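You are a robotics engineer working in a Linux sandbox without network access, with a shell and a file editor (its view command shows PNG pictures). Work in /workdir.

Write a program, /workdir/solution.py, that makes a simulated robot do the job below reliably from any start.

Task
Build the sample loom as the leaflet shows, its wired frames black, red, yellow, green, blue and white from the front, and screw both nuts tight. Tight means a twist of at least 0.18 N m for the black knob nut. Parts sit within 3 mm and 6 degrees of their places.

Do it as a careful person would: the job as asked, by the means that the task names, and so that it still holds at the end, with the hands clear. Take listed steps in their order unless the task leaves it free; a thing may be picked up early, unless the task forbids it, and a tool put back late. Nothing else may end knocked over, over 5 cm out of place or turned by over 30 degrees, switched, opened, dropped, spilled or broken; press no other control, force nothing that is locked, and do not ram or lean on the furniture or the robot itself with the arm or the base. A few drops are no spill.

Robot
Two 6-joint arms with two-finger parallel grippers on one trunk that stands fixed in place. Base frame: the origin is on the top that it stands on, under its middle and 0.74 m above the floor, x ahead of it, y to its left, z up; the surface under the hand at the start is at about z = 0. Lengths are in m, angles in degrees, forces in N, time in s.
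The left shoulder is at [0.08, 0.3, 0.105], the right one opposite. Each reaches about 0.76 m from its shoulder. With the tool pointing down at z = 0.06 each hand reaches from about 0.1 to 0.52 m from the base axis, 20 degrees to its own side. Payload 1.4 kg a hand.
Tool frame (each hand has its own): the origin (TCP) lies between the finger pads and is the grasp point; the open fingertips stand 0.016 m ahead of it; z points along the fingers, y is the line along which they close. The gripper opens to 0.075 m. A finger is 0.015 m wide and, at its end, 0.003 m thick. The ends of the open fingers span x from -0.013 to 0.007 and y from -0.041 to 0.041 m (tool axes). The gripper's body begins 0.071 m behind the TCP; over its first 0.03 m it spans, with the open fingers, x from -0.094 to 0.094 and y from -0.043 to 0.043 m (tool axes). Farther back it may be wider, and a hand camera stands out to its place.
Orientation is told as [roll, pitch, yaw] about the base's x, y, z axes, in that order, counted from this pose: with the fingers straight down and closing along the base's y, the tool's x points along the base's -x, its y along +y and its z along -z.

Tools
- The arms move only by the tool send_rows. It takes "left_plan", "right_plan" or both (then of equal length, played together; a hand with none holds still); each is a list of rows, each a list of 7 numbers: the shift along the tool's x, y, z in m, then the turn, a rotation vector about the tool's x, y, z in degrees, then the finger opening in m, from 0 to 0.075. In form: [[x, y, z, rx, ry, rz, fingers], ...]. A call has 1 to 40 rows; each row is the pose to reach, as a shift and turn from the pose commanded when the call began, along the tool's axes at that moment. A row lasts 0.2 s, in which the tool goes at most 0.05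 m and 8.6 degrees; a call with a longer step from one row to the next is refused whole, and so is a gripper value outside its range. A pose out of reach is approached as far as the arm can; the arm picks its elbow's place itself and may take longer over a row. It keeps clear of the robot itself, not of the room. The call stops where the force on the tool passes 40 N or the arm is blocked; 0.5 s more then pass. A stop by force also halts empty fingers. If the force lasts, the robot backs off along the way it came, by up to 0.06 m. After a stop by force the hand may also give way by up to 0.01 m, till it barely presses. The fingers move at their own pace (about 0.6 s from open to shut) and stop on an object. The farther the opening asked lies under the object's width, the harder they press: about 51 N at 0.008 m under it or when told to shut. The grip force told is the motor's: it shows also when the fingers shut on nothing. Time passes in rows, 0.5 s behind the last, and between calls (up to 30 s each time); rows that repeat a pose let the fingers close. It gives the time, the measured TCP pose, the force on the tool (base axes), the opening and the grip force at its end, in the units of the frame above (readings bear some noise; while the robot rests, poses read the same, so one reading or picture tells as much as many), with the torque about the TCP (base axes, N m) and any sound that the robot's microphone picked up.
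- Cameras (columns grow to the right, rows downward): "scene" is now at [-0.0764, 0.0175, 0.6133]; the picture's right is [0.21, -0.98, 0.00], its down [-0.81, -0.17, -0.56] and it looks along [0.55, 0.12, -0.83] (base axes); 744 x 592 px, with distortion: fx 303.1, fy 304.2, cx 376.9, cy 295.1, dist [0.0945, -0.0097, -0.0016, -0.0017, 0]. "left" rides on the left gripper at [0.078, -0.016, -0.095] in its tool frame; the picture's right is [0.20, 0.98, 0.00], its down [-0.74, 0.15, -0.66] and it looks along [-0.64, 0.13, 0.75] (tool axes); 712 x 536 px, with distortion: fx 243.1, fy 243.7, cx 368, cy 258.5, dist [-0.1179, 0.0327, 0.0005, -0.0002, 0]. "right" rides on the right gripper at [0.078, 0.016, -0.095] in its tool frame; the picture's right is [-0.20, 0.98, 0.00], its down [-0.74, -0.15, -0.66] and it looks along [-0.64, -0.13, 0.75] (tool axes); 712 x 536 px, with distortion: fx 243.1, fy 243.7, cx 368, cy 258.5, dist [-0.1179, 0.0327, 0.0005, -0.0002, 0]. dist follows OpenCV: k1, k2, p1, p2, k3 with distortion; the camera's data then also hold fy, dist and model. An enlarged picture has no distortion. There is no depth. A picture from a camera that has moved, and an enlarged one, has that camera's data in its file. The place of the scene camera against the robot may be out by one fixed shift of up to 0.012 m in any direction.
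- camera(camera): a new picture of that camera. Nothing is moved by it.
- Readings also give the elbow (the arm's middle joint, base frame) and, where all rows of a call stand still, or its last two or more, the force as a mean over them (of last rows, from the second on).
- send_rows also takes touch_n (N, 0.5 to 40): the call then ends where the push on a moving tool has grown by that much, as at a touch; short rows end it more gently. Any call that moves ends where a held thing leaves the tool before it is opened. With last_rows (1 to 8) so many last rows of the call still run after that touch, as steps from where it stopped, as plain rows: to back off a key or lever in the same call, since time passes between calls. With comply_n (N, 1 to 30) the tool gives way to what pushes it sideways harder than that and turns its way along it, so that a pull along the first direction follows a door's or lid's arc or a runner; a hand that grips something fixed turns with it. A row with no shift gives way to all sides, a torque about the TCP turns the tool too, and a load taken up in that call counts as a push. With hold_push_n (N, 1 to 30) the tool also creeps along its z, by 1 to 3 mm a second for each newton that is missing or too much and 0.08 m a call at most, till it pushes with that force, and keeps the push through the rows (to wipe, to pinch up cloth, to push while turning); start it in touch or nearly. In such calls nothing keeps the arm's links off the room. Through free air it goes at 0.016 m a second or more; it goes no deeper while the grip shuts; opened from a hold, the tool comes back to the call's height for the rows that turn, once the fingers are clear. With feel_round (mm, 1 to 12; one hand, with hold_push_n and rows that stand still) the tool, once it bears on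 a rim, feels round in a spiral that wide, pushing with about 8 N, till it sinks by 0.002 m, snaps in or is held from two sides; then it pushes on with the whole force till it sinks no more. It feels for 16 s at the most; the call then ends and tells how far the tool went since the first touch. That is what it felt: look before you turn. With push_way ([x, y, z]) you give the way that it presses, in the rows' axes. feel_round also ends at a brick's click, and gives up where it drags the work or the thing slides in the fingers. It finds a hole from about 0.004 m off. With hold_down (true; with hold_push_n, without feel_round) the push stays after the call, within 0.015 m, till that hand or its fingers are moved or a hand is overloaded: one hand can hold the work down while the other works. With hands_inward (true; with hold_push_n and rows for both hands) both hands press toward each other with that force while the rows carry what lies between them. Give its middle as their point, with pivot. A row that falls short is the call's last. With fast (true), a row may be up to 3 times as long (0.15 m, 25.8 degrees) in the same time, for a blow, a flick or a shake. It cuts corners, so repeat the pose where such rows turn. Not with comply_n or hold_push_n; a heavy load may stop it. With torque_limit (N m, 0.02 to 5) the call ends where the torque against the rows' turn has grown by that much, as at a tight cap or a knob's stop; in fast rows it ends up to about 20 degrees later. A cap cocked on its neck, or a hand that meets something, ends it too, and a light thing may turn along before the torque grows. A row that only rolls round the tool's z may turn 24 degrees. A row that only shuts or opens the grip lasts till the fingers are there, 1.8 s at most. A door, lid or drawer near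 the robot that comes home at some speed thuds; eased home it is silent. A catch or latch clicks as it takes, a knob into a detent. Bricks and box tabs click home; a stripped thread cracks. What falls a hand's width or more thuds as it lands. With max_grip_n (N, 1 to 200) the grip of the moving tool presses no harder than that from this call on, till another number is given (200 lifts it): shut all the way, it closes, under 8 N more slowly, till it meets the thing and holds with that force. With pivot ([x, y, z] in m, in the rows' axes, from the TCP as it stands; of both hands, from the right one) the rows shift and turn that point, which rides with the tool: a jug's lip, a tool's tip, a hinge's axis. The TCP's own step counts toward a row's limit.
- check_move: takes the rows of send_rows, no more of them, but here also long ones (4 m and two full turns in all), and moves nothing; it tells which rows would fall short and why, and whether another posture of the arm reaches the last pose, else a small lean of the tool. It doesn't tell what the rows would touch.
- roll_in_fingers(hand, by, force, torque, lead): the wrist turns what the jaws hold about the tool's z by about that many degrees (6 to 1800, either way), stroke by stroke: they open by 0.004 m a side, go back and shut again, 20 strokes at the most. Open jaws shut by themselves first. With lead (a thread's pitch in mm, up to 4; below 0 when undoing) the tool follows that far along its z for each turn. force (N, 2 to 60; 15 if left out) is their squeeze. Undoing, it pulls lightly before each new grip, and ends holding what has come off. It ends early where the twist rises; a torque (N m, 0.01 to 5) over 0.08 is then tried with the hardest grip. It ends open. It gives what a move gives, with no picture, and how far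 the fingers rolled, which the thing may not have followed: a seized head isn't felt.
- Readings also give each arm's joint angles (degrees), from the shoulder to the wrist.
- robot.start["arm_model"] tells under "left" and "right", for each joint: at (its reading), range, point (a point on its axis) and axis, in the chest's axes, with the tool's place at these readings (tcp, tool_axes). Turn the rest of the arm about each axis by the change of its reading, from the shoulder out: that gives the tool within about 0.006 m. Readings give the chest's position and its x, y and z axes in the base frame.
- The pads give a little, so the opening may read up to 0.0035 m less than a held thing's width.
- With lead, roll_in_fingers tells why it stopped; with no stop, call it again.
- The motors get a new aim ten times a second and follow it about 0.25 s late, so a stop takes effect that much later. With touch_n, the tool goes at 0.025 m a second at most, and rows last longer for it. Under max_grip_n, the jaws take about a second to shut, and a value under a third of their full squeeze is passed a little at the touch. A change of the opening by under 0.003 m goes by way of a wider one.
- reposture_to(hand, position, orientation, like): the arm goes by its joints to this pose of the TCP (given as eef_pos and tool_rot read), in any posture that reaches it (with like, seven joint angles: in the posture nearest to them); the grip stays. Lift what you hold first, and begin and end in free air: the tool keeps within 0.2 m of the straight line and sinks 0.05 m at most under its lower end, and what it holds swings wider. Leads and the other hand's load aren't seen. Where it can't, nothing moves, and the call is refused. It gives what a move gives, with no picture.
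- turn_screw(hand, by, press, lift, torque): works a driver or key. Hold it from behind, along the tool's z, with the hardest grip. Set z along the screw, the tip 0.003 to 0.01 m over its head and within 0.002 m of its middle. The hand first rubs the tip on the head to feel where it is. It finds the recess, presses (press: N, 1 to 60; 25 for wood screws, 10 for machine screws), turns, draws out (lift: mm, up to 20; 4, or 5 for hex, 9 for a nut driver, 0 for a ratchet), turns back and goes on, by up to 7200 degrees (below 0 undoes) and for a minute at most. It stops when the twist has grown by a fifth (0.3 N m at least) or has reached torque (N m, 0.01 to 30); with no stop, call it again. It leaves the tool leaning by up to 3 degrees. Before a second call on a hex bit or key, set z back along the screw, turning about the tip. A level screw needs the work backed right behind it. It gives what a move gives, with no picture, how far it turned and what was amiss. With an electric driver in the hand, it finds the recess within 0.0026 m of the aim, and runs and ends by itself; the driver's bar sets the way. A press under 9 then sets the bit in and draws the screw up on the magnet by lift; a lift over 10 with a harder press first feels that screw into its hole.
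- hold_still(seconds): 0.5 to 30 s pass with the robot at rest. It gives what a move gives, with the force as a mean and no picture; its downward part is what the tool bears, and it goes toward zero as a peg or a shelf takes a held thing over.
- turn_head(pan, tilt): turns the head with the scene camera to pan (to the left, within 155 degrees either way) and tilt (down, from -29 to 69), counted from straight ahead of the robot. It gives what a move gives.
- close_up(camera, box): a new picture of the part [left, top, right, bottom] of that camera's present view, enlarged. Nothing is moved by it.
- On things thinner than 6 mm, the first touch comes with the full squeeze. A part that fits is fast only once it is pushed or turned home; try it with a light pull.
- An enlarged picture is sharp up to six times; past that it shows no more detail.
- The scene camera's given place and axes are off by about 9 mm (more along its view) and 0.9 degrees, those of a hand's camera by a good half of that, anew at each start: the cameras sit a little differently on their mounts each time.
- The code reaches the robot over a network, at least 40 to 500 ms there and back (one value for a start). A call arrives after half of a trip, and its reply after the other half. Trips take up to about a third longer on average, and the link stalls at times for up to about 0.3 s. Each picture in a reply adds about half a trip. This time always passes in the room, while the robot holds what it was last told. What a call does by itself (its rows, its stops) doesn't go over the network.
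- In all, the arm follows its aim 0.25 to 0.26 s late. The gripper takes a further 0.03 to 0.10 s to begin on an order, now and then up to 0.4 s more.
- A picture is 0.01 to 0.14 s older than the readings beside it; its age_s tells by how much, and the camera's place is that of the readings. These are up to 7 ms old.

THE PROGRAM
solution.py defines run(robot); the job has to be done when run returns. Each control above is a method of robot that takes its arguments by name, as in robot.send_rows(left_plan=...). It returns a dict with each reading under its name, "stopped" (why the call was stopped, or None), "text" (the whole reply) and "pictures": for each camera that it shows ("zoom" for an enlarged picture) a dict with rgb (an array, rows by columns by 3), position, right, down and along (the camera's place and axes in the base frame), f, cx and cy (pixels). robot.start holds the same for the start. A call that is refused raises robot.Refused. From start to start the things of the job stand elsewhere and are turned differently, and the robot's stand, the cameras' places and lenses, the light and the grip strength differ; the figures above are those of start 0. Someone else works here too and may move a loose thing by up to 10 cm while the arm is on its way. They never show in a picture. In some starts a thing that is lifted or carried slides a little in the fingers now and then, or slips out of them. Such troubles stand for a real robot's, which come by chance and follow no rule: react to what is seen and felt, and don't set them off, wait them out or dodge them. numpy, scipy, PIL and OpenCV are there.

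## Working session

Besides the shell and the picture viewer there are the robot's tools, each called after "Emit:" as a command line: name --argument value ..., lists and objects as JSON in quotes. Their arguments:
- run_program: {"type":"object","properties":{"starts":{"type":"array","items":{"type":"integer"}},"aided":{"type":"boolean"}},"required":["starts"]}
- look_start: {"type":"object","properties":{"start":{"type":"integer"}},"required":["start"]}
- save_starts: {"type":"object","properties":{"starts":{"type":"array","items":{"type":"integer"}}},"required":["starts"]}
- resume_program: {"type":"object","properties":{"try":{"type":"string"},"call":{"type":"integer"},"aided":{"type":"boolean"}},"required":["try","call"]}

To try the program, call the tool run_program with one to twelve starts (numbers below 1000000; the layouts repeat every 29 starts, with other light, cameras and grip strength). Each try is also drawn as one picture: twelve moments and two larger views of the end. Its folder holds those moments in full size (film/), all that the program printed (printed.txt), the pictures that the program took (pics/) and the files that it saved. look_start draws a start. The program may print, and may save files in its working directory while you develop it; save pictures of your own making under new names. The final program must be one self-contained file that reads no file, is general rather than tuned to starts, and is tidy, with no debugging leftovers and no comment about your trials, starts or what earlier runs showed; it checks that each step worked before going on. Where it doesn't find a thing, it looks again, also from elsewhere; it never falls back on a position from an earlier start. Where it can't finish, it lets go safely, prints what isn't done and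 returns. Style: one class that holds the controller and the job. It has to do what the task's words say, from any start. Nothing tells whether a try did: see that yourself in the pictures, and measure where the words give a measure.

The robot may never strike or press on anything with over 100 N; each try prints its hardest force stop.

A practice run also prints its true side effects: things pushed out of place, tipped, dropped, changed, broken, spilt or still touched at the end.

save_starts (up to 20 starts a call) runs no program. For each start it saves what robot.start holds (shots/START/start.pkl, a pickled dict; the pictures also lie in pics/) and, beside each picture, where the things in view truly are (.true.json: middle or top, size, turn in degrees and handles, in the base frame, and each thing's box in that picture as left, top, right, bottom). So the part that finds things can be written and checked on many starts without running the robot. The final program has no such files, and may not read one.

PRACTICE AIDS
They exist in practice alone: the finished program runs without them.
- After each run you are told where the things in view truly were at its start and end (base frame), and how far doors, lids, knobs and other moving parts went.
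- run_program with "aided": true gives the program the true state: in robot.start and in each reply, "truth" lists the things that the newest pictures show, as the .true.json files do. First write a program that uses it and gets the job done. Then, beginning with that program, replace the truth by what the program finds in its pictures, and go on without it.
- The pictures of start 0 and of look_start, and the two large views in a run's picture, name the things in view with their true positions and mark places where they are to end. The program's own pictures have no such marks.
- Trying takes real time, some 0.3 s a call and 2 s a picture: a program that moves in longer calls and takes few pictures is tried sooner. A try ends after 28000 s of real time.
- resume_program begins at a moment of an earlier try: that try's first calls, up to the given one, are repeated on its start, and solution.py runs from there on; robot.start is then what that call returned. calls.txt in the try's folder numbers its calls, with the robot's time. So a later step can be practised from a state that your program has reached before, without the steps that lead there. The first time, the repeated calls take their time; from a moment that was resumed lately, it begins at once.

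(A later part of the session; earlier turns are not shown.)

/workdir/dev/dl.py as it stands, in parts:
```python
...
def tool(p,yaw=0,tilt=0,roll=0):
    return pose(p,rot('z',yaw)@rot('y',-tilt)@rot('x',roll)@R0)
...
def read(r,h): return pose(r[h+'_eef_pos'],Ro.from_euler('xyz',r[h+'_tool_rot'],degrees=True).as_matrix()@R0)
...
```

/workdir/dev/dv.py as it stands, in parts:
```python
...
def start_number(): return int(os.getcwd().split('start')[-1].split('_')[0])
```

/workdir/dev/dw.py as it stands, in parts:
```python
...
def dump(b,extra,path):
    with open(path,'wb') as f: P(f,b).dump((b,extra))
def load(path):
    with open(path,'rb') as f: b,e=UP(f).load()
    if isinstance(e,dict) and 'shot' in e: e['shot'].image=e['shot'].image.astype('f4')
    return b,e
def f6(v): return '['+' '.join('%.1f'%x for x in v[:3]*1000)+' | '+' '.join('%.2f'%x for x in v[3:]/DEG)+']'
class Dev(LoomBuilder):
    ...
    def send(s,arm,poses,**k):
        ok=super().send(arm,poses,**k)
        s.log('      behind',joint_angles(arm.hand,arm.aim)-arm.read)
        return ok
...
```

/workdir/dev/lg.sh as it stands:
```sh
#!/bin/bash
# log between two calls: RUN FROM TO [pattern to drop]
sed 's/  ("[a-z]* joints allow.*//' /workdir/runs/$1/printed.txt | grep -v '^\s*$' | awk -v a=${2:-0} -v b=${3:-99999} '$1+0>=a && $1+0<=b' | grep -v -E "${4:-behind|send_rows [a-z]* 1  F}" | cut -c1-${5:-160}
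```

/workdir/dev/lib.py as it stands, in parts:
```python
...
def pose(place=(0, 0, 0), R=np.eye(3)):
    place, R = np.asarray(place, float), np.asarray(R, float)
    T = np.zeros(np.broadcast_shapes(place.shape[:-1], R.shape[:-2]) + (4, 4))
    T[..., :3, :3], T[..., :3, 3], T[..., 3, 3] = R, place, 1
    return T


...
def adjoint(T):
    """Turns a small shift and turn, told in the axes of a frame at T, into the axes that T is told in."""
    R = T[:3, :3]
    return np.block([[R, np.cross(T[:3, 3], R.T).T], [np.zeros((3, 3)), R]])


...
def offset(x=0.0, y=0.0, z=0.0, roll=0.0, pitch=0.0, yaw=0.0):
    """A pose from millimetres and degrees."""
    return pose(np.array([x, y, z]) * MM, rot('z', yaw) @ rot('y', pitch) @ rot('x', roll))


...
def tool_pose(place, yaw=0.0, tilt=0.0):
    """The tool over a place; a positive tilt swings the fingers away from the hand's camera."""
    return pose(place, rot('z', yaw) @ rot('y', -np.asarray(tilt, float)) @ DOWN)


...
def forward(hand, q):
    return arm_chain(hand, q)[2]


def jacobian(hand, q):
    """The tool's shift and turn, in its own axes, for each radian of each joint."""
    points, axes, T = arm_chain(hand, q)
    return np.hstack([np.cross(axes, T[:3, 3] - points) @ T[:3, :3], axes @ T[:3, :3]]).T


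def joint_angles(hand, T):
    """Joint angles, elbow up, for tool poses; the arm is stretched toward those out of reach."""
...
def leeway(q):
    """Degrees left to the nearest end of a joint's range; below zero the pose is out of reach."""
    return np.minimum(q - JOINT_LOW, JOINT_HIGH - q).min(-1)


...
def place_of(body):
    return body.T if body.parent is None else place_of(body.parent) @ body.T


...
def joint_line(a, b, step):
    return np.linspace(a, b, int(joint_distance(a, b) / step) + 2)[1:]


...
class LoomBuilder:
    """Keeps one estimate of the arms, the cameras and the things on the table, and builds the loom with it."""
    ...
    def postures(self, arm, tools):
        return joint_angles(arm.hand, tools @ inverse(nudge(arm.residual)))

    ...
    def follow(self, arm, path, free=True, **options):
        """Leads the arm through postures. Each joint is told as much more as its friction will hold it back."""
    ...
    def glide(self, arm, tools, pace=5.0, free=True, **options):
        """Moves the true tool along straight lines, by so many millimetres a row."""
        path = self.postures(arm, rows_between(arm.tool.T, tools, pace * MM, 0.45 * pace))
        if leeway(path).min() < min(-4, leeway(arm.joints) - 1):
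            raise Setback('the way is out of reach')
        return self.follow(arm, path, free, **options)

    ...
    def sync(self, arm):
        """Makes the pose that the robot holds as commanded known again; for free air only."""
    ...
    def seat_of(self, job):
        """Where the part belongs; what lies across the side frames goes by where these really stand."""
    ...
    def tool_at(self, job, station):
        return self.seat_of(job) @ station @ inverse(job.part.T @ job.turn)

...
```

```bash
cd /workdir; dev/lg.sh 019_start2 338 362 'behind|send_rows [a-z]* 1  F| see .* OK'; echo; dev/lg.sh 019_start2 500 600 'behind|send_rows [a-z]* 1  F| see .* OK'
```

```text
 342  616.4   settled [0.3 -0.4 -1.3 | 0.16 -0.45 -0.22]
 344  616.4  at [0.2 -3.9 91.6 | -2.97 -0.51 -0.19] +- [0.1 0.1 0.1 | 0.05 0.06 0.05] in hand [1.0 0.0 -1.3 | 0.05 -0.21 0.30]
 345  622.4    . send_rows right 15  F [1.2, 3.0, 1.0] M [-0.03, -0.02, 0.02] w 0.0051 55.6
 347  622.4  at [-0.2 -1.1 69.1 | -0.46 0.19 -0.08] +- [0.1 0.1 0.1 | 0.05 0.06 0.04] in hand [0.9 -0.1 -1.0 | 0.01 -0.10 0.41]
 348  626.5    . send_rows right 5  F [1.5, 1.9, 1.0] M [0.02, -0.01, -0.01] w 0.0051 56.0
 349  628.2    . send_rows right 4  F [2.3, 1.6, 0.3] M [0.0, 0.0, 0.0] w 0.0051 56.1
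 350  630.2    . send_rows right 5  F [2.2, 1.5, 0.9] M [0.02, 0.01, -0.03] w 0.0051 56.0
 351  632.3    . send_rows right 5  F [1.1, 1.0, 0.4] M [0.09, 0.0, -0.01] w 0.0051 56.4
 352  634.3    . send_rows right 5  F [0.7, -1.0, 2.0] M [-0.1, 0.03, -0.01] w 0.0051 56.2
 353  634.3   see right green FAIL None [0.0 0.0 0.0 | 0.00 0.00 0.00] cpu 0.0
 354  634.3  at [0.2 -0.9 -0.1 | 0.22 -0.22 0.31] +- [0.2 0.1 0.3 | 0.10 0.10 0.10] in hand [0.7 0.2 -1.3 | 0.07 -0.05 0.50]
 356  640.4    . send_rows right 8  F [-2.4, -1.5, -1.1] M [0.02, 0.0, 0.02] w 0.0121 0.1
 358  640.4   see scene green FAIL score 0.20 sup 0.21 n 547 [0.0 0.0 0.0 | 0.00 0.00 0.00] cpu 0.1
 358  640.4  lies green [5.1 -2.0 43.2 | -0.72 -0.81 -3.84]
 358  640.4 SETBACK green it does not lie in its seat
 358  640.4 MARK s8_11
 358  640.4 PICK green left cost 1.2 grip [-5.16  0.   81.61] [ 0.57  0.   -0.82] [0. 1. 0.]
 359  650.5    . send_rows right 34  F [-0.8, -1.5, 0.8] M [-0.03, -0.02, 0.01] w 0.0121 0.0
 360  652.9    . send_rows right 7  F [0.6, -0.2, -0.1] M [-0.02, -0.01, -0.02] w 0.0121 0.1
 361  662.0    . send_rows left 40  F [0.9, -1.2, 0.7] M [0.03, -0.02, 0.02] w 0.0459 0.2
 362  663.3    . send_rows left 2  F [-1.5, 0.8, 0.1] M [0.04, 0.0, 0.02] w 0.0459 0.1

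 501  899.6    . send_rows right 24  F [0.3, 0.2, -0.7] M [-0.01, 0.0, 0.03] w 0.0051 55.9
 504  899.6  at [-1.8 -4.2 91.5 | -1.10 0.70 -0.00] +- [0.1 0.1 0.1 | 0.05 0.06 0.05] in hand [1.8 -0.0 0.6 | 0.11 0.34 0.21]
 509  908.1   settled [-0.4 -0.6 -0.9 | 0.59 -0.79 0.08]
 511  908.1  at [0.9 -4.0 92.5 | -2.41 -0.95 0.21] +- [0.1 0.1 0.1 | 0.06 0.06 0.05] in hand [1.8 -0.1 0.6 | 0.15 0.38 0.33]
 516  916.0   settled [0.1 0.1 -0.6 | 0.72 -0.53 -0.18]
 517  919.9    . send_rows right 15  F [1.3, 1.5, 1.1] M [-0.05, 0.02, 0.03] w 0.0051 56.2
 519  919.9  at [-1.1 -3.4 69.0 | -0.80 0.53 -0.44] +- [0.1 0.1 0.1 | 0.05 0.06 0.05] in hand [1.7 -0.1 0.8 | 0.15 0.43 0.36]
 520  923.9    . send_rows right 5  F [0.8, 0.0, 0.3] M [-0.05, 0.04, 0.03] w 0.0051 55.9
 521  925.7    . send_rows right 4  F [1.2, 1.4, 4.2] M [-0.3, 0.08, 0.03] w 0.0051 55.2
 523  925.7  at [-1.4 -2.1 51.6 | 0.00 0.25 -0.20] +- [0.1 0.1 0.1 | 0.06 0.06 0.05] in hand [1.9 -0.0 0.5 | 0.13 0.35 0.24]
 523  925.7 SETBACK black it does not go down
 524  930.9    . send_rows right 11  F [-1.6, -1.2, -1.5] M [0.04, -0.02, -0.01] w 0.0051 56.6
 524  930.9 MARK s11_16
 525  932.6    . send_rows right 4  F [-1.4, -2.4, -2.1] M [0.01, -0.02, 0.02] w 0.0051 55.4
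 528  932.6  at [-0.1 0.8 98.8 | -0.16 -0.05 0.01] +- [0.1 0.1 0.1 | 0.06 0.06 0.06] in hand [1.7 -0.1 0.7 | 0.09 0.34 0.29]
 535  943.4   settled [0.7 0.2 1.1 | 0.94 -1.05 0.08]
 537  943.4  at [0.6 -3.2 94.5 | -2.13 -1.09 0.10] +- [0.1 0.1 0.1 | 0.06 0.06 0.05] in hand [1.7 -0.1 0.8 | 0.13 0.34 0.33]
 539  947.8   settled [-0.5 -0.6 0.5 | 0.39 -0.37 -0.25]
 541  947.8  at [-0.8 -3.5 93.3 | -2.62 -0.23 -0.20] +- [0.1 0.1 0.1 | 0.05 0.06 0.05] in hand [1.8 -0.0 0.8 | 0.17 0.35 0.31]
 542  951.0   settled [-0.4 -0.4 0.3 | 0.37 -0.45 0.07]
 543  955.2    . send_rows right 16  F [1.4, 1.9, 0.6] M [-0.08, 0.01, -0.02] w 0.0051 55.5
 545  955.2  at [-1.4 -3.7 68.6 | -0.66 0.53 -0.30] +- [0.1 0.1 0.1 | 0.05 0.06 0.05] in hand [1.8 -0.0 0.7 | 0.14 0.35 0.30]
 546  959.3    . send_rows right 5  F [1.4, 2.4, 0.7] M [0.0, 0.07, 0.01] w 0.0051 55.5
 547  961.0    . send_rows right 4  F [2.2, 0.5, 2.3] M [-0.14, 0.1, -0.02] w 0.0051 55.9
 549  961.0  at [-1.4 -1.7 51.8 | 0.18 0.02 -0.04] +- [0.1 0.1 0.1 | 0.06 0.06 0.05] in hand [1.9 0.0 0.5 | 0.14 0.35 0.25]
 549  961.0 SETBACK black it does not go down
 550  966.2    . send_rows right 11  F [-1.6, -1.7, -1.7] M [0.06, 0.04, -0.01] w 0.0051 55.7
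 550  966.2 MARK s11_17
 551  968.0    . send_rows right 4  F [-2.6, -3.1, -1.3] M [0.01, -0.03, 0.02] w 0.0051 56.2
 554  968.0  at [-0.5 -1.3 97.5 | -0.67 0.09 0.00] +- [0.1 0.1 0.1 | 0.06 0.06 0.05] in hand [1.8 -0.0 0.7 | 0.10 0.28 0.28]
 561  978.8   settled [0.3 -0.3 -0.5 | 0.63 -0.86 0.03]
 563  978.8  at [0.2 -3.6 91.6 | -2.43 -0.78 0.05] +- [0.1 0.1 0.1 | 0.06 0.06 0.05] in hand [1.8 -0.0 0.7 | 0.15 0.31 0.29]
 564  984.7    . send_rows right 15  F [0.0, 1.6, 0.2] M [-0.05, 0.02, -0.03] w 0.0051 56.2
 566  984.7  at [-1.7 -3.4 68.2 | -1.17 0.65 -0.08] +- [0.1 0.1 0.1 | 0.05 0.06 0.05] in hand [1.7 0.0 0.7 | 0.11 0.24 0.25]
 567  988.5    . send_rows right 4  F [1.4, 1.4, -0.3] M [-0.01, 0.02, 0.0] w 0.0051 55.9
 568  990.3    . send_rows right 4  F [2.0, 1.7, 2.2] M [-0.19, 0.06, -0.03] w 0.0051 55.7
 570  990.3  at [-1.5 -2.1 52.1 | 0.41 0.24 -0.16] +- [0.1 0.1 0.1 | 0.06 0.06 0.05] in hand [1.9 -0.0 0.6 | 0.14 0.29 0.24]
 570  990.3 SETBACK black it does not go down
 571  995.5    . send_rows right 11  F [-2.6, -2.5, -1.5] M [-0.01, 0.01, -0.02] w 0.005 56.0
 571  995.5 MARK s11_18
 572  997.3    . send_rows right 4  F [-1.6, -0.7, -2.4] M [0.02, 0.02, -0.03] w 0.005 55.9
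 575  997.3  at [-0.8 -0.1 96.2 | -0.30 -0.36 0.00] +- [0.1 0.1 0.1 | 0.06 0.06 0.06] in hand [0.7 -0.0 -0.1 | -0.09 0.21 0.46]
 582 1008.5   settled [-1.6 -2.2 -3.4 | 0.37 -0.44 -0.03]
 584 1008.5  at [-0.9 -4.8 92.1 | -2.47 -0.60 -0.00] +- [0.1 0.1 0.1 | 0.05 0.06 0.05] in hand [0.8 -0.0 0.0 | -0.06 0.24 0.44]
 588 1015.2   settled [0.0 -0.7 -0.8 | 0.24 -0.34 -0.07]
 590 1015.2  at [-0.8 -4.3 90.2 | -2.97 -0.22 -0.12] +- [0.1 0.1 0.1 | 0.05 0.06 0.05] in hand [0.8 -0.1 -0.0 | -0.08 0.25 0.47]
 596 1024.1   settled [0.1 0.9 0.3 | 0.45 -0.45 -0.16]
 598 1024.1  at [0.3 -2.3 93.1 | -2.62 -0.46 -0.16] +- [0.1 0.1 0.1 | 0.05 0.06 0.05] in hand [0.7 -0.1 -0.0 | -0.08 0.23 0.46]
 599 1030.2    . send_rows right 16  F [0.6, 1.7, 0.5] M [-0.06, 0.03, 0.03] w 0.005 56.4
```

```bash
cd /workdir; dev/lg.sh 019_start2 528 550 ' see .* OK'; python3 - <<'E'
import sys; sys.path.insert(0,'/workdir/dev')
from dw import *
b,e=load('/workdir/runs/019_start2/state_s11_17.pkl')
np.set_printoptions(precision=2,suppress=True)
for a in b.arms: print(a.hand,a.play,a.droop,a.joints,'\n',a.errors)
E
ls runs/019_start2/dbg | grep -E '^05(44|45|48|49)'
```

```text
 528  932.6  at [-0.1 0.8 98.8 | -0.16 -0.05 0.01] +- [0.1 0.1 0.1 | 0.06 0.06 0.06] in hand [1.7 -0.1 0.7 | 0.09 0.34 0.29]
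 529  936.5    . send_rows right 1  F [-0.1, 0.6, -0.1] M [-0.02, 0.07, -0.02] w 0.0051 55.8
 529  936.5       behind [ 0.3   0.72 -0.71  0.56 -0.58  0.54]
 530  937.6    . send_rows right 1  F [-2.6, -1.8, -1.5] M [0.03, -0.01, -0.03] w 0.0051 55.5
 530  937.6       behind [ 0.18  0.7  -0.76  0.43 -0.37  0.26]
 531  938.8    . send_rows right 1  F [0.7, -0.6, -0.3] M [0.03, -0.02, 0.02] w 0.0051 56.2
 531  938.8       behind [ 0.12  0.56 -0.71  0.04 -0.05 -0.34]
 532  939.9    . send_rows right 1  F [-1.8, -0.8, -1.8] M [0.0, -0.04, 0.03] w 0.0051 55.8
 532  939.9       behind [ 0.08  0.54 -1.46  0.1   0.26 -0.31]
 533  941.0    . send_rows right 1  F [0.5, -1.1, -0.5] M [-0.02, 0.01, 0.01] w 0.0051 56.2
 533  941.0       behind [ 0.07  0.57 -1.12  0.27 -0.18 -0.17]
 534  942.3    . send_rows right 1  F [-2.3, -2.2, -1.5] M [0.02, -0.04, -0.03] w 0.0051 56.2
 534  942.3       behind [ 0.14  0.82 -1.13  0.65  0.31  0.45]
 535  943.4    . send_rows right 1  F [0.1, 0.3, -1.8] M [0.01, -0.04, -0.02] w 0.0051 55.8
 535  943.4       behind [ 0.12  0.87 -1.17  0.87  0.25  0.26]
 535  943.4   settled [0.7 0.2 1.1 | 0.94 -1.05 0.08]
 537  943.4  at [0.6 -3.2 94.5 | -2.13 -1.09 0.10] +- [0.1 0.1 0.1 | 0.06 0.06 0.05] in hand [1.7 -0.1 0.8 | 0.13 0.34 0.33]
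 538  946.5    . send_rows right 1  F [-1.4, -2.0, -2.8] M [0.05, -0.03, 0.0] w 0.0051 56.4
 538  946.5       behind [ 0.05  0.64 -0.94  0.14  0.41 -0.44]
 539  947.8    . send_rows right 1  F [1.1, 0.4, -1.1] M [0.01, -0.02, 0.01] w 0.0051 55.7
 539  947.8       behind [ 0.04  0.46 -0.79 -0.09  0.39 -0.25]
 539  947.8   settled [-0.5 -0.6 0.5 | 0.39 -0.37 -0.25]
 541  947.8  at [-0.8 -3.5 93.3 | -2.62 -0.23 -0.20] +- [0.1 0.1 0.1 | 0.05 0.06 0.05] in hand [1.8 -0.0 0.8 | 0.17 0.35 0.31]
 542  951.0    . send_rows right 1  F [1.1, 0.2, 0.9] M [-0.03, 0.01, -0.04] w 0.0051 55.8
 542  951.0       behind [ 0.17  0.39 -0.66 -0.2   0.29  0.29]
 542  951.0   settled [-0.4 -0.4 0.3 | 0.37 -0.45 0.07]
 543  955.2    . send_rows right 16  F [1.4, 1.9, 0.6] M [-0.08, 0.01, -0.02] w 0.0051 55.5
 543  955.2       behind [-0.33 -0.6  -0.16 -0.75  0.57 -0.4 ]
 545  955.2  at [-1.4 -3.7 68.6 | -0.66 0.53 -0.30] +- [0.1 0.1 0.1 | 0.05 0.06 0.05] in hand [1.8 -0.0 0.7 | 0.14 0.35 0.30]
 546  959.3    . send_rows right 5  F [1.4, 2.4, 0.7] M [0.0, 0.07, 0.01] w 0.0051 55.5
 546  959.3       behind [-0.27 -0.51  0.51 -1.54  0.16  0.47]
 547  961.0    . send_rows right 4  F [2.2, 0.5, 2.3] M [-0.14, 0.1, -0.02] w 0.0051 55.9
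 547  961.0       behind [ 0.18 -0.09  0.77 -1.16 -0.3   0.55]
 549  961.0  at [-1.4 -1.7 51.8 | 0.18 0.02 -0.04] +- [0.1 0.1 0.1 | 0.06 0.06 0.05] in hand [1.9 0.0 0.5 | 0.14 0.35 0.25]
 549  961.0 SETBACK black it does not go down
 550  966.2    . send_rows right 11  F [-1.6, -1.7, -1.7] M [0.06, 0.04, -0.01] w 0.0051 55.7
 550  966.2       behind [ 0.21  0.59 -1.18  0.36 -0.24  0.22]
 550  966.2 MARK s11_17
left [0.29 0.85 0.89 0.7  0.33 0.22] [ 0.09 -0.01 -0.18 -0.18 -0.01 -0.05] [112.41  20.13  54.74  81.66  -0.03  -0.33] 
 [[-0.72 -0.32  0.15 -1.35 -0.98  5.92]
 [ 0.    0.56  0.22  1.14 -0.66  0.  ]
 [-0.14  0.02 -0.01  0.01 -0.04 -0.03]]
right [0.32 0.69 0.64 0.41 0.27 0.35] [-0.04 -0.02 -0.32  0.13 -0.01 -0.07] [47.49 22.06 69.82 40.88 30.56 24.64] 
 [[-0.61 -0.11  0.31  0.98 -1.97 -0.11]
 [ 0.   -0.04  0.17  1.07 -0.12 -0.  ]
 [-0.14 -0.03 -0.03  0.   -0.03 -0.02]]
0544_2_right_base+side+side.jpg
0544_2_right_base+side+side.pkl
0544_3_right_black.jpg
0544_3_right_black.pkl
0545_4_scene_base+side+side.jpg
0545_4_scene_base+side+side.pkl
0545_5_scene_black.jpg
0545_5_scene_black.pkl
0548_6_right_base+side+side.jpg
0548_6_right_base+side+side.pkl
0548_7_right_black.jpg
0548_7_right_black.pkl
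0549_8_scene_base+side+side.jpg
0549_8_scene_base+side+side.pkl
0549_9_scene_black.jpg
0549_9_scene_black.pkl
```

```bash
cd /workdir; dev/lg.sh 019_start2 540 549 'zzz' | grep see; python3 - <<'E'
import sys; sys.path.insert(0,'/workdir/dev')
from dw import *
np.set_printoptions(precision=2,suppress=True)
fs=sorted(glob.glob('/workdir/runs/019_start2/dbg/054*.pkl'))
for f in fs:
    b,e=load(f); j=b.job; a=j.arm
    T=place_of(j.part)@j.turn
    print(f.split('/')[-1],f6(gap(b.seat_of(j),T)),a.joints,a.way,[f6(gap(pose(),s.T)) for s in b.marks[1:3]])
b,e=load(fs[4]); j=b.job
for st in [offset(y=-3,z=93,roll=-3),offset(y=-3,z=84.5,roll=-3),offset(y=1.3,z=84,roll=-3),offset(0.4,0.7,73)]:
    print(b.postures(j.arm,b.tool_at(j,st)))
E
```

```text
 540  947.8   see right base+side+side OK score 0.64 sup 0.65 n 387 [0.7 0.1 0.3 | -0.02 -0.15 0.00] cpu 0.1
 540  947.8   see right black OK score 0.54 sup 0.54 n 371 [0.0 -0.2 0.1 | 0.06 0.09 0.05] cpu 0.1
 541  947.8   see scene base+side+side OK score 0.66 sup 0.66 n 1139 [0.0 0.0 -0.0 | 0.01 0.00 -0.01] cpu 0.2
 541  947.8   see scene black OK score 0.62 sup 0.65 n 605 [0.1 0.3 -0.1 | -0.08 -0.17 0.12] cpu 0.1
 544  955.2   see right base+side+side OK score 0.61 sup 0.61 n 439 [1.3 0.7 0.5 | -0.05 -0.21 0.01] cpu 0.2
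 544  955.2   see right black OK score 0.55 sup 0.55 n 365 [0.0 -0.6 -0.0 | -0.06 -0.00 0.06] cpu 0.1
 545  955.2   see scene base+side+side OK score 0.66 sup 0.67 n 1095 [-0.2 -0.3 -0.0 | -0.00 0.00 0.01] cpu 0.3
 545  955.2   see scene black OK score 0.63 sup 0.66 n 569 [0.2 0.7 -0.0 | 0.08 -0.14 0.17] cpu 0.1
 548  961.0   see right base+side+side OK score 0.60 sup 0.62 n 537 [0.4 0.7 -0.6 | -0.06 -0.01 0.11] cpu 0.2
 548  961.0   see right black OK score 0.55 sup 0.55 n 364 [0.0 -0.5 0.1 | 0.06 0.03 0.03] cpu 0.1
 549  961.0   see scene base+side+side OK score 0.61 sup 0.64 n 1193 [-0.5 -0.4 0.1 | 0.00 -0.01 0.01] cpu 0.3
 549  961.0   see scene black OK score 0.64 sup 0.68 n 543 [0.1 0.8 -0.1 | -0.07 -0.13 0.17] cpu 0.1
0540_8_right_base+side+side.pkl [-0.5 -3.5 93.5 | -2.61 -0.30 -0.36] [48.14 24.06 66.2  44.38 28.77 25.2 ] [ 1.    1.   -1.    1.   -0.29 -1.  ] ['[0.3 -71.2 16.0 | 0.00 0.01 0.00]', '[0.4 71.4 16.0 | 0.08 -0.05 0.03]']
0540_9_right_black.pkl [-0.8 -3.7 93.4 | -2.59 -0.15 -0.36] [48.14 24.05 66.21 44.38 28.78 25.18] [ 1.    1.   -1.    1.   -0.29 -1.  ] ['[0.3 -71.2 16.0 | 0.00 0.01 -0.00]', '[0.4 71.4 16.0 | 0.08 -0.04 0.03]']
0541_0_scene_base+side+side.pkl [-0.8 -3.8 93.5 | -2.53 -0.07 -0.31] [48.13 24.05 66.21 44.38 28.78 25.18] [ 1.    1.   -1.    1.   -0.29 -1.  ] ['[0.3 -71.2 16.0 | 0.00 0.01 -0.00]', '[0.4 71.4 16.0 | 0.08 -0.04 0.03]']
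0541_1_scene_black.pkl [-0.9 -3.8 93.5 | -2.54 -0.07 -0.32] [48.13 24.05 66.21 44.38 28.78 25.18] [ 1.    1.   -1.    1.   -0.29 -1.  ] ['[0.3 -71.2 16.0 | 0.01 -0.00 0.00]', '[0.4 71.4 16.0 | 0.08 -0.05 0.03]']
0544_2_right_base+side+side.pkl [-0.6 -3.0 69.0 | -0.71 0.49 -0.49] [47.4  21.47 76.57 35.14 30.36 24.36] [-1. -1.  1. -1.  1. -1.] ['[-0.0 -71.0 16.0 | 0.00 0.00 0.00]', '[-0.0 71.0 16.0 | 0.00 0.00 0.00]']
0544_3_right_black.pkl [-1.6 -3.9 68.7 | -0.67 0.70 -0.52] [47.4  21.44 76.63 35.12 30.37 24.34] [-1. -1.  1. -1.  1. -1.] ['[0.1 -70.9 16.0 | 0.30 -0.01 -0.04]', '[-0.0 71.2 16.0 | -0.14 0.02 -0.02]']
0545_4_scene_base+side+side.pkl [-1.5 -4.5 68.7 | -0.73 0.70 -0.46] [47.4  21.44 76.63 35.12 30.37 24.34] [-1. -1.  1. -1.  1. -1.] ['[0.1 -70.9 16.0 | 0.30 -0.01 -0.04]', '[-0.0 71.2 16.0 | -0.14 0.02 -0.02]']
0545_5_scene_black.pkl [-1.5 -4.4 68.6 | -0.73 0.67 -0.44] [47.4  21.43 76.65 35.11 30.37 24.34] [-1. -1.  1. -1.  1. -1.] ['[0.3 -71.1 16.0 | 0.21 -0.02 -0.04]', '[0.3 71.3 16.0 | 0.00 -0.01 -0.00]']
0548_6_right_base+side+side.pkl [-1.2 -0.9 51.3 | 0.16 0.16 -0.22] [47.49 20.69 82.19 29.4  30.61 24.34] [ 1.   -1.    1.   -1.    0.35 -1.  ] ['[0.0 -71.0 16.0 | 0.00 0.00 0.00]', '[0.0 71.0 16.0 | 0.00 0.00 0.00]']
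0548_7_right_black.pkl [-1.6 -2.3 51.9 | 0.22 0.17 -0.28] [47.49 20.67 82.21 29.39 30.61 24.33] [ 1.   -1.    1.   -1.    0.35 -1.  ] ['[-0.1 -70.3 16.0 | -0.56 -0.00 -0.09]', '[0.0 71.2 16.1 | 0.00 0.04 -0.10]']
0549_8_scene_base+side+side.pkl [-1.6 -2.7 52.0 | 0.28 0.20 -0.25] [47.49 20.67 82.21 29.39 30.61 24.34] [ 1.   -1.    1.   -1.    0.35 -1.  ] ['[-0.1 -70.3 16.0 | -0.56 -0.00 -0.09]', '[0.0 71.2 16.1 | 0.00 0.04 -0.10]']
0549_9_scene_black.pkl [-1.6 -2.5 52.0 | 0.24 0.15 -0.20] [47.49 20.67 82.22 29.38 30.61 24.34] [ 1.   -1.    1.   -1.    0.35 -1.  ] ['[0.4 -70.6 16.1 | -0.82 0.01 -0.02]', '[0.6 71.3 16.1 | -0.11 0.01 -0.03]']
[48.12 25.04 64.49 45.81 28.97 25.68]
[48.12 24.5  67.26 43.58 28.97 25.68]
[48.47 25.33 66.2  43.67 28.72 25.39]
[47.47 21.61 75.95 34.9  30.72 24.64]
```

```bash
cd /workdir; cat > solution.py <<'E'
import sys; sys.path.insert(0,'/workdir/dev')
from dw import *
def run(robot):
    b=LoomBuilder(robot); rng=np.random.default_rng(start_number())
    for a in b.arms:
        b.glide(a,[tool_pose(a.tool.T[:3,3]+[-0.02,0,0.085],0,25)],16)
    data=[]
    for a in b.arms:
        s=SIDE[a.hand]
        for centre in [tool_pose([0.36,0.2*s,0.22],-20*s,40),tool_pose([0.33,0.12*s,0.2],-60*s,35)]:
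            c=joint_angles(a.hand,centre)
            b.follow(a,joint_line(a.joints,c,0.03)); b.sync(a)
            for k in range(110):
                q0=joint_angles(a.hand,a.aim)
                while True:
                    q1=c+rng.uniform(-5,5,6)*[0.6,0.8,1,1,0.7,0.7]
                    if forward(a.hand,q1)[2,3]>0.19 and leeway(q1)>3: break
                sp=rng.choice([0.3,0.6,1.2,2.4]); ease=rng.choice([0,1,2])
                m=np.abs(q1-q0).max(); tail=[[],[0.5,0.25],[0.7,0.5,0.35,0.22,0.12]][ease]
                n=min(34,max(1,int(round(m/sp-sum(tail)))))
                st=np.r_[np.ones(n),tail]; sh=np.cumsum(st)/st.sum()
                r0=a.read.copy()
                b.send(a,forward(a.hand,q0+np.outer(sh,q1-q0)))
                data.append(dict(hand=a.hand,c=c,q0=q0,q1=q1,r0=r0,r1=a.read.copy(),ease=ease,v=(q1-q0)/st.sum(),n=len(st),stop=b.reply['stopped']))
        b.follow(a,joint_line(a.joints,PARKED*[s,1,1,1,1,1],0.03))
    pickle.dump(data,open('data.pkl','wb'))
E
```

```text
(no output)
```

Emit:
run_program --starts '[2,7]'

```text
start 2: the program ran to its end; ended at 1328 s after 454 calls; force stops 0; side effects: none; picture: runs/020_start2/film.png
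truly, at the start (base frame, m): loom base middle [0.389, 0.135, 0.078], turned -93.0 degrees; loom side frame middle [0.335, 0.551, 0.058], turned -88.0 degrees; loom side frame middle [0.355, 0.472, 0.064], turned -90.0 degrees; red heddle shaft middle [0.458, -0.092, 0.047], turned -90.0 degrees; yellow heddle shaft middle [0.353, -0.092, 0.047], turned -90.0 degrees; green heddle shaft middle [0.493, -0.092, 0.047], turned -90.0 degrees; blue heddle shaft middle [0.423, -0.092, 0.047], turned -90.0 degrees; black reed middle [0.528, -0.092, 0.047], turned -90.0 degrees; white raddle middle [0.388, -0.092, 0.047], turned -90.0 degrees; purple warp beam middle [0.153, -0.154, 0.016], turned 3.0 degrees; bare cloth beam middle [0.168, 0.067, 0.016], turned -90.0 degrees; cross bar middle [0.298, 0.366, 0.008], turned 1.0 degrees; cross bar middle [0.247, 0.419, 0.008], turned 2.0 degrees; top rail middle [0.319, 0.307, 0.006], turned 2.0 degrees; black knob nut middle [0.487, 0.322, 0.008], turned -94.0 degrees; black knob nut middle [0.413, 0.412, 0.008], turned -97.0 degrees
truly, at the end (base frame, m): loom base middle [0.389, 0.135, 0.078], turned -93.0 degrees; loom side frame middle [0.335, 0.551, 0.058], turned -88.0 degrees; loom side frame middle [0.355, 0.472, 0.064], turned -90.0 degrees; red heddle shaft middle [0.458, -0.092, 0.047], turned -90.0 degrees; yellow heddle shaft middle [0.353, -0.092, 0.047], turned -90.0 degrees; green heddle shaft middle [0.493, -0.092, 0.047], turned -90.0 degrees; blue heddle shaft middle [0.423, -0.092, 0.047], turned -90.0 degrees; black reed middle [0.528, -0.092, 0.047], turned -90.0 degrees; white raddle middle [0.388, -0.092, 0.047], turned -90.0 degrees; purple warp beam middle [0.153, -0.154, 0.016], turned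 3.0 degrees; bare cloth beam middle [0.168, 0.067, 0.016], turned -90.0 degrees; cross bar middle [0.298, 0.366, 0.008], turned 1.0 degrees; cross bar middle [0.247, 0.419, 0.008], turned 2.0 degrees; top rail middle [0.319, 0.307, 0.006], turned 2.0 degrees; black knob nut middle [0.487, 0.322, 0.008], turned -94.0 degrees; black knob nut middle [0.413, 0.412, 0.008], turned -97.0 degrees

start 7: the program ran to its end; ended at 1241 s after 454 calls; force stops 0; side effects: none; picture: runs/020_start7/film.png
truly, at the start (base frame, m): loom base middle [0.385, 0.03, 0.078], turned -93.0 degrees; loom side frame middle [0.355, 0.424, 0.064], turned -90.0 degrees; loom side frame middle [0.355, 0.372, 0.064], turned -90.0 degrees; red heddle shaft middle [0.457, -0.192, 0.047], turned -90.0 degrees; yellow heddle shaft middle [0.352, -0.192, 0.047], turned -90.0 degrees; green heddle shaft middle [0.492, -0.192, 0.047], turned -90.0 degrees; blue heddle shaft middle [0.422, -0.192, 0.047], turned -90.0 degrees; black reed middle [0.527, -0.192, 0.047], turned -90.0 degrees; white raddle middle [0.387, -0.192, 0.047], turned -90.0 degrees; purple warp beam middle [0.164, 0.067, 0.016], turned 97.0 degrees; bare cloth beam middle [0.22, -0.178, 0.016], turned -168.0 degrees; cross bar middle [0.279, 0.28, 0.008], turned 2.0 degrees; cross bar middle [0.291, 0.328, 0.008], turned -3.0 degrees; top rail middle [0.231, 0.203, 0.006], turned 7.0 degrees; black knob nut middle [0.414, 0.285, 0.008], turned -93.0 degrees; black knob nut middle [0.51, 0.29, 0.008], turned 68.0 degrees
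truly, at the end (base frame, m): loom base middle [0.385, 0.03, 0.078], turned -93.0 degrees; loom side frame middle [0.355, 0.424, 0.064], turned -90.0 degrees; loom side frame middle [0.355, 0.372, 0.064], turned -90.0 degrees; red heddle shaft middle [0.457, -0.192, 0.047], turned -90.0 degrees; yellow heddle shaft middle [0.352, -0.192, 0.047], turned -90.0 degrees; green heddle shaft middle [0.492, -0.192, 0.047], turned -90.0 degrees; blue heddle shaft middle [0.422, -0.192, 0.047], turned -90.0 degrees; black reed middle [0.527, -0.192, 0.047], turned -90.0 degrees; white raddle middle [0.387, -0.192, 0.047], turned -90.0 degrees; purple warp beam middle [0.164, 0.067, 0.016], turned 97.0 degrees; bare cloth beam middle [0.22, -0.178, 0.016], turned -168.0 degrees; cross bar middle [0.279, 0.28, 0.008], turned 2.0 degrees; cross bar middle [0.291, 0.328, 0.008], turned -3.0 degrees; top rail middle [0.231, 0.203, 0.006], turned 7.0 degrees; black knob nut middle [0.414, 0.285, 0.008], turned -93.0 degrees; black knob nut middle [0.51, 0.29, 0.008], turned 68.0 degrees
```

```bash
cd /workdir; cat > dev/j1.py <<'E'
import sys; sys.path.insert(0,'/workdir/dev')
from dv import *
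for run in ['020_start2','020_start7']:
    D=pickle.load(open(f'/workdir/runs/{run}/data.pkl','rb'))
    for blk in range(4):
        d=D[blk*110:(blk+1)*110]
        beh=np.array([x['q1']-x['r1'] for x in d]); mv=np.array([x['r1']-x['r0'] for x in d]); v=np.array([x['v'] for x in d]); ease=np.array([x['ease'] for x in d])
        way=np.sign(v); vm=np.abs(v).max(1)
        print(run,d[0]['hand'],d[0]['c'].round(0))
        for e in (0,1,2):
          for lo,hi in((0,0.8),(0.8,9)):
            out=[]
            for j in range(6):
                ok=(np.abs(mv[:,j])>0.4)
                dr=(beh[ok&(way[:,j]>0),j].mean()+beh[ok&(way[:,j]<0),j].mean())/2
                m=ok&(ease==e)&(vm>lo)&(vm<=hi)
                p=way[m,j]*(beh[m,j]-dr); out.append('%5.2f±%.2f'%(p.mean(),p.std()))
            if blk in(0,3): print('   ease',e,'v>%.1f'%lo,*out)
E
python3 dev/j1.py
```

```text
020_start2 left [-18. -15. 102.  53.  -1.  -2.]
   ease 0 v>0.0  0.30±0.09  0.40±0.12  0.54±0.17  0.50±0.15  0.33±0.13  0.31±0.15
   ease 0 v>0.8  0.28±0.13  0.52±0.18  0.56±0.28  0.54±0.19  0.32±0.19  0.38±0.12
   ease 1 v>0.0  0.21±0.09  0.40±0.13  0.48±0.18  0.42±0.21  0.32±0.18  0.32±0.13
   ease 1 v>0.8  0.30±0.10  0.45±0.11  0.50±0.21  0.54±0.20  0.37±0.19  0.40±0.13
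   ease 2 v>0.0  0.24±0.12  0.29±0.15  0.46±0.19  0.55±0.29  0.23±0.20  0.30±0.13
   ease 2 v>0.8  0.27±0.14  0.34±0.13  0.47±0.18  0.55±0.20  0.44±0.22  0.32±0.15
020_start2 left [-28.  -7.  97.  59. -18. -27.]
020_start2 right [ 18. -15. 102.  53.   1.   2.]
020_start2 right [28. -7. 97. 59. 18. 27.]
   ease 0 v>0.0  0.23±0.10  0.41±0.17  0.50±0.17  0.41±0.16  0.44±0.16  0.34±0.17
   ease 0 v>0.8  0.24±0.12  0.50±0.14  0.39±0.16  0.40±0.18  0.39±0.15  0.33±0.18
   ease 1 v>0.0  0.22±0.10  0.33±0.18  0.40±0.17  0.52±0.22  0.44±0.19  0.34±0.15
   ease 1 v>0.8  0.24±0.12  0.41±0.17  0.49±0.20  0.52±0.13  0.41±0.22  0.30±0.18
   ease 2 v>0.0  0.23±0.08  0.41±0.12  0.38±0.21  0.54±0.18  0.33±0.18  0.30±0.18
   ease 2 v>0.8  0.24±0.08  0.38±0.15  0.49±0.20  0.58±0.18  0.31±0.13  0.35±0.10
020_start7 left [-18. -15. 102.  53.  -1.  -2.]
   ease 0 v>0.0  0.23±0.12  0.44±0.17  0.50±0.18  0.57±0.23  0.30±0.20  0.44±0.13
   ease 0 v>0.8  0.28±0.11  0.46±0.15  0.50±0.22  0.57±0.28  0.36±0.20  0.40±0.16
   ease 1 v>0.0  0.18±0.10  0.40±0.14  0.45±0.15  0.56±0.24  0.28±0.18  0.34±0.17
   ease 1 v>0.8  0.26±0.14  0.45±0.15  0.49±0.15  0.55±0.17  0.31±0.15  0.37±0.11
   ease 2 v>0.0  0.19±0.10  0.41±0.14  0.57±0.19  0.51±0.20  0.29±0.20  0.39±0.09
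   ease 2 v>0.8  0.26±0.13  0.46±0.09  0.52±0.16  0.56±0.18  0.35±0.16  0.33±0.13
020_start7 left [-28.  -7.  97.  59. -18. -27.]
020_start7 right [ 18. -15. 102.  53.   1.   2.]
020_start7 right [28. -7. 97. 59. 18. 27.]
   ease 0 v>0.0  0.23±0.12  0.49±0.22  0.48±0.20  0.47±0.18  0.46±0.23  0.36±0.17
   ease 0 v>0.8  0.20±0.09  0.55±0.19  0.56±0.22  0.53±0.25  0.44±0.19  0.32±0.16
   ease 1 v>0.0  0.21±0.09  0.48±0.22  0.45±0.20  0.45±0.27  0.37±0.18  0.33±0.10
   ease 1 v>0.8  0.25±0.15  0.47±0.11  0.49±0.21  0.50±0.16  0.20±0.16  0.32±0.16
   ease 2 v>0.0  0.20±0.11  0.54±0.21  0.36±0.24  0.58±0.21  0.36±0.16  0.32±0.14
   ease 2 v>0.8  0.19±0.14  0.51±0.14  0.46±0.21  0.44±0.21  0.49±0.18  0.35±0.21
```

```bash
cd /workdir; cat > dev/j2.py <<'E'
import sys; sys.path.insert(0,'/workdir/dev')
from dv import *
R=[]
for run in ['020_start2','020_start7']:
    D=pickle.load(open(f'/workdir/runs/{run}/data.pkl','rb'))
    for arm in range(2):
        d=D[arm*220:(arm+1)*220]
        beh=np.array([x['q1']-x['r1'] for x in d]); mv=np.array([x['r1']-x['r0'] for x in d]); v=np.array([x['v'] for x in d]); q=np.array([x['r1'] for x in d]); ease=np.array([x['ease'] for x in d])
        way=np.sign(v); blk=(np.arange(220)>=110)*1.
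        res=np.full((220,6),np.nan)
        for j in range(6):
            ok=np.abs(mv[:,j])>0.4
            def fitres(X):
                c=np.linalg.lstsq(X[ok],beh[ok,j],rcond=None)[0]; r=beh[ok,j]-X[ok]@c; return c,r,np.sqrt((r**2).sum()/(ok.sum()-X.shape[1]))
            X0=np.c_[np.ones(220),blk,way[:,j]]
            c0,r0,s0=fitres(X0); res[ok,j]=r0
            c1,r1,s1=fitres(np.c_[X0,q-q.mean(0)])
            c2,r2,s2=fitres(np.c_[X0,np.delete(way,j,1)])
            c3,r3,s3=fitres(np.c_[X0,v*np.array([1,.25,.12])[ease][:,None]])
            c4,r4,s4=fitres(np.c_[X0,np.tanh(mv[:,j]/1.5),np.tanh(mv[:,j]/4)])
            best=min((fitres(np.c_[X0,np.sin(q[:,j]*2*np.pi/P),np.cos(q[:,j]*2*np.pi/P),way[:,j]*np.sin(q[:,j]*2*np.pi/P),way[:,j]*np.cos(q[:,j]*2*np.pi/P)])[2],P) for P in 1/np.arange(0.02,3,0.01))
            if arm==1: print(run,arm,'j',j+1,'base %.3f q %.3f ways %.3f vel %.3f dist %.3f period %.3f (%.2f)'%(s0,s1,s2,s3,s4,*best),c0,c4[2:])
        R.append(res)
R=np.vstack(R); ok=~np.isnan(R).any(1); print(np.corrcoef(R[ok].T))
for j in range(6):
    r=R[:,j][~np.isnan(R[:,j])]; print(j,np.percentile(r,[1,5,25,50,75,95,99]))
E
python3 dev/j2.py
```

```text
020_start2 1 j 1 base 0.112 q 0.110 ways 0.110 vel 0.111 dist 0.113 period 0.105 (1.33) [0.02 0.03 0.23] [ 0.2   0.1  -0.09]
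020_start2 1 j 2 base 0.159 q 0.154 ways 0.158 vel 0.145 dist 0.155 period 0.151 (0.81) [-0.06 -0.07  0.4 ] [ 0.25  0.2  -0.03]
020_start2 1 j 3 base 0.205 q 0.200 ways 0.205 vel 0.197 dist 0.202 period 0.200 (50.00) [-0.07  0.1   0.47] [ 0.28  0.41 -0.29]
020_start2 1 j 4 base 0.201 q 0.197 ways 0.196 vel 0.198 dist 0.185 period 0.197 (0.43) [-0.   -0.08  0.51] [0.32 0.01 0.31]
020_start2 1 j 5 base 0.197 q 0.195 ways 0.196 vel 0.197 dist 0.185 period 0.191 (1.04) [-0.02  0.02  0.37] [ 0.25 -0.07  0.36]
020_start2 1 j 6 base 0.155 q 0.153 ways 0.155 vel 0.153 dist 0.148 period 0.146 (1.59) [-0.02 -0.02  0.33] [ 0.23 -0.01  0.22]
020_start7 1 j 1 base 0.120 q 0.121 ways 0.118 vel 0.117 dist 0.120 period 0.115 (0.48) [ 0.01 -0.    0.21] [0.17 0.03 0.02]
020_start7 1 j 2 base 0.174 q 0.171 ways 0.171 vel 0.169 dist 0.165 period 0.169 (3.23) [-0.14  0.07  0.48] [ 0.28  0.35 -0.16]
020_start7 1 j 3 base 0.212 q 0.213 ways 0.202 vel 0.205 dist 0.211 period 0.208 (0.98) [0.   0.05 0.45] [0.36 0.1  0.01]
020_start7 1 j 4 base 0.210 q 0.208 ways 0.195 vel 0.198 dist 0.192 period 0.206 (0.36) [-0.05 -0.07  0.51] [0.22 0.24 0.14]
020_start7 1 j 5 base 0.204 q 0.205 ways 0.201 vel 0.201 dist 0.190 period 0.196 (0.36) [0.03 0.02 0.35] [ 0.07  0.59 -0.4 ]
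020_start7 1 j 6 base 0.154 q 0.150 ways 0.149 vel 0.148 dist 0.151 period 0.151 (0.46) [ 0.02 -0.    0.34] [0.24 0.09 0.07]
[[ 1.   -0.09  0.08 -0.07 -0.62 -0.38]
 [-0.09  1.   -0.5   0.5   0.    0.05]
 [ 0.08 -0.5   1.   -0.59 -0.03 -0.06]
 [-0.07  0.5  -0.59  1.    0.03  0.07]
 [-0.62  0.   -0.03  0.03  1.    0.32]
 [-0.38  0.05 -0.06  0.07  0.32  1.  ]]
0 [-0.26 -0.18 -0.08 -0.01  0.08  0.19  0.28]
1 [-0.34 -0.26 -0.11 -0.01  0.11  0.27  0.36]
2 [-0.46 -0.32 -0.14 -0.01  0.14  0.35  0.45]
3 [-0.47 -0.35 -0.14  0.    0.14  0.33  0.51]
4 [-0.49 -0.32 -0.13 -0.    0.14  0.31  0.42]
5 [-0.34 -0.25 -0.11  0.    0.11  0.25  0.32]
```

```bash
cd /workdir; cat >> dev/j2.py <<'E'
Q=np.vstack([np.array([x['r1'] for x in pickle.load(open(f'/workdir/runs/{run}/data.pkl','rb'))]) for run in ['020_start2','020_start7']])
out=[];out2=[]
rng=np.random.default_rng(0); Rs=R[ok].copy()
for j in range(6): Rs[:,j]=rng.permutation(Rs[:,j])
for q,r,r2 in zip(Q[ok],R[ok],Rs):
    T=forward('left',q); J=jacobian('left',q)*DEG; A=adjoint(pose(R=rot('z',-q[0])@T[:3,:3]))
    out.append(A@J@r*U); out2.append(A@J@r2*U)
print('tool space',np.std(out,0),'if independent',np.std(out2,0)); print(np.corrcoef(np.array(out).T))
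E
python3 dev/j2.py | tail -8
```

```text
5 [-0.34 -0.25 -0.11  0.    0.11  0.25  0.32]
tool space [0.65 0.55 1.05 0.15 0.23 0.15] if independent [0.99 0.84 1.39 0.18 0.3  0.2 ]
[[ 1.   -0.05  0.39 -0.01 -0.55 -0.03]
 [-0.05  1.    0.03  0.4  -0.06  0.41]
 [ 0.39  0.03  1.    0.04 -0.77  0.03]
 [-0.01  0.4   0.04  1.   -0.02  0.13]
 [-0.55 -0.06 -0.77 -0.02  1.   -0.02]
 [-0.03  0.41  0.03  0.13 -0.02  1.  ]]
```

```bash
cd /workdir; grep -h "meet the robot" runs/019_start13/printed.txt | head -2 | cut -c100-500; grep PICK runs/019_start13/printed.txt | tail -3; cat > solution.py <<'E'
import sys; sys.path.insert(0,'/workdir/dev')
from dw import *
def run(robot):
    b=LoomBuilder(robot); rng=np.random.default_rng(start_number())
    for a in b.arms:
        b.glide(a,[tool_pose(a.tool.T[:3,3]+[-0.02,0,0.085],0,25)],16)
    for a in b.arms:
        b.follow(a,joint_line(a.joints,PARKED*[SIDE[a.hand],1,1,1,1,1],0.03))
    data=[]; probes=[]
    for a in b.arms:
        s=SIDE[a.hand]
        for rep in range(24):
            while True:
                c=joint_angles(a.hand,tool_pose([rng.uniform(0.2,0.5),s*rng.uniform(-0.05,0.5),rng.uniform(0.23,0.28)],rng.uniform(-90,90),rng.uniform(0,55)))
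                if leeway(c)>7 and forward(a.hand,joint_line(a.joints,c,0.02))[:,2,3].min()>0.19: break
            b.follow(a,joint_line(a.joints,c,0.03))
            if rep==0 or not a.synced: b.sync(a)
            for k in range(9):
                q0=joint_angles(a.hand,a.aim)
                while True:
                    q1=(c if k%2==0 else q0)+rng.uniform(-5,5,6)*[0.6,0.8,1,1,0.7,0.7]*(1 if k%2==0 else 0.45)
                    if forward(a.hand,q1)[2,3]>0.185 and leeway(q1)>1: break
                n=int(np.abs(q1-q0).max()/0.9)+1
                r0=a.read.copy()
                ok=b.send(a,forward(a.hand,q0+np.outer(np.arange(1,n+1)/n,q1-q0)))
                if not ok: b.sync(a); continue
                data.append(dict(hand=a.hand,c=c,q0=q0,q1=q1,r0=r0,r1=a.read.copy(),n=n))
        c=joint_angles(a.hand,tool_pose([0.3,0.3*s,0.22],0,20))
        b.follow(a,joint_line(a.joints,c,0.03)); b.sync(a)
        while len([p for p in probes if p['hand']==a.hand])<300:
            r,t=rng.uniform(0.1,0.28),rng.uniform(-80,80)
            T=tool_pose(FOOT[a.hand]+rot('z',t)@[r,0,rng.uniform(0.01,0.03) if rng.random()<0.7 else rng.uniform(0.03,0.15)],rng.uniform(-180,180),rng.uniform(-35,60))
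            q=joint_angles(a.hand,T)
            if leeway(q)<0 or np.abs(forward(a.hand,q)-T).max()>1e-4: continue
            path=c+np.outer(np.arange(1,13)/12,q-c)
            st=gap(a.aim,forward(a.hand,path))
            try: rep=robot.check_move(**{a.hand+'_plan':np.c_[st[:,:3],st[:,3:]/DEG,np.full(len(st),0.04)].tolist()})
            except robot.Refused as e: rep=dict(text='refused '+str(e))
            probes.append(dict(hand=a.hand,path=path,reply={k:v for k,v in rep.items() if k!='pictures'}))
        b.follow(a,joint_line(a.joints,PARKED*[s,1,1,1,1,1],0.03))
    pickle.dump((data,probes),open('data.pkl','wb'))
E
```

```text
d out of reach, approached as far as the arm can', "row 4 (row 4: the arm would meet the robot's body; short by 0.006 m and 0.0 degrees)") ("left joints allow a turn about the tool's z of", [90.0, 0.0])
d out of reach, approached as far as the arm can', "row 2 (row 2: the arm would meet the robot's body; short by 0.011 m and 0.0 degrees)") ("left joints allow a turn about the tool's z of", [0.0, 0.0])
 254  417.6 PICK bar left cost 1.0 grip [-0.   -5.16 11.61] [ 0.    0.57 -0.82] [-1.  0.  0.]
 270  446.9 PICK bar left cost 1.0 grip [-0.   -5.16 11.61] [ 0.    0.57 -0.82] [-1.  0.  0.]
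 273  463.8 PICK bar left cost 1.0 grip [-0.   -5.16 11.61] [ 0.    0.57 -0.82] [-1.  0.  0.]
```

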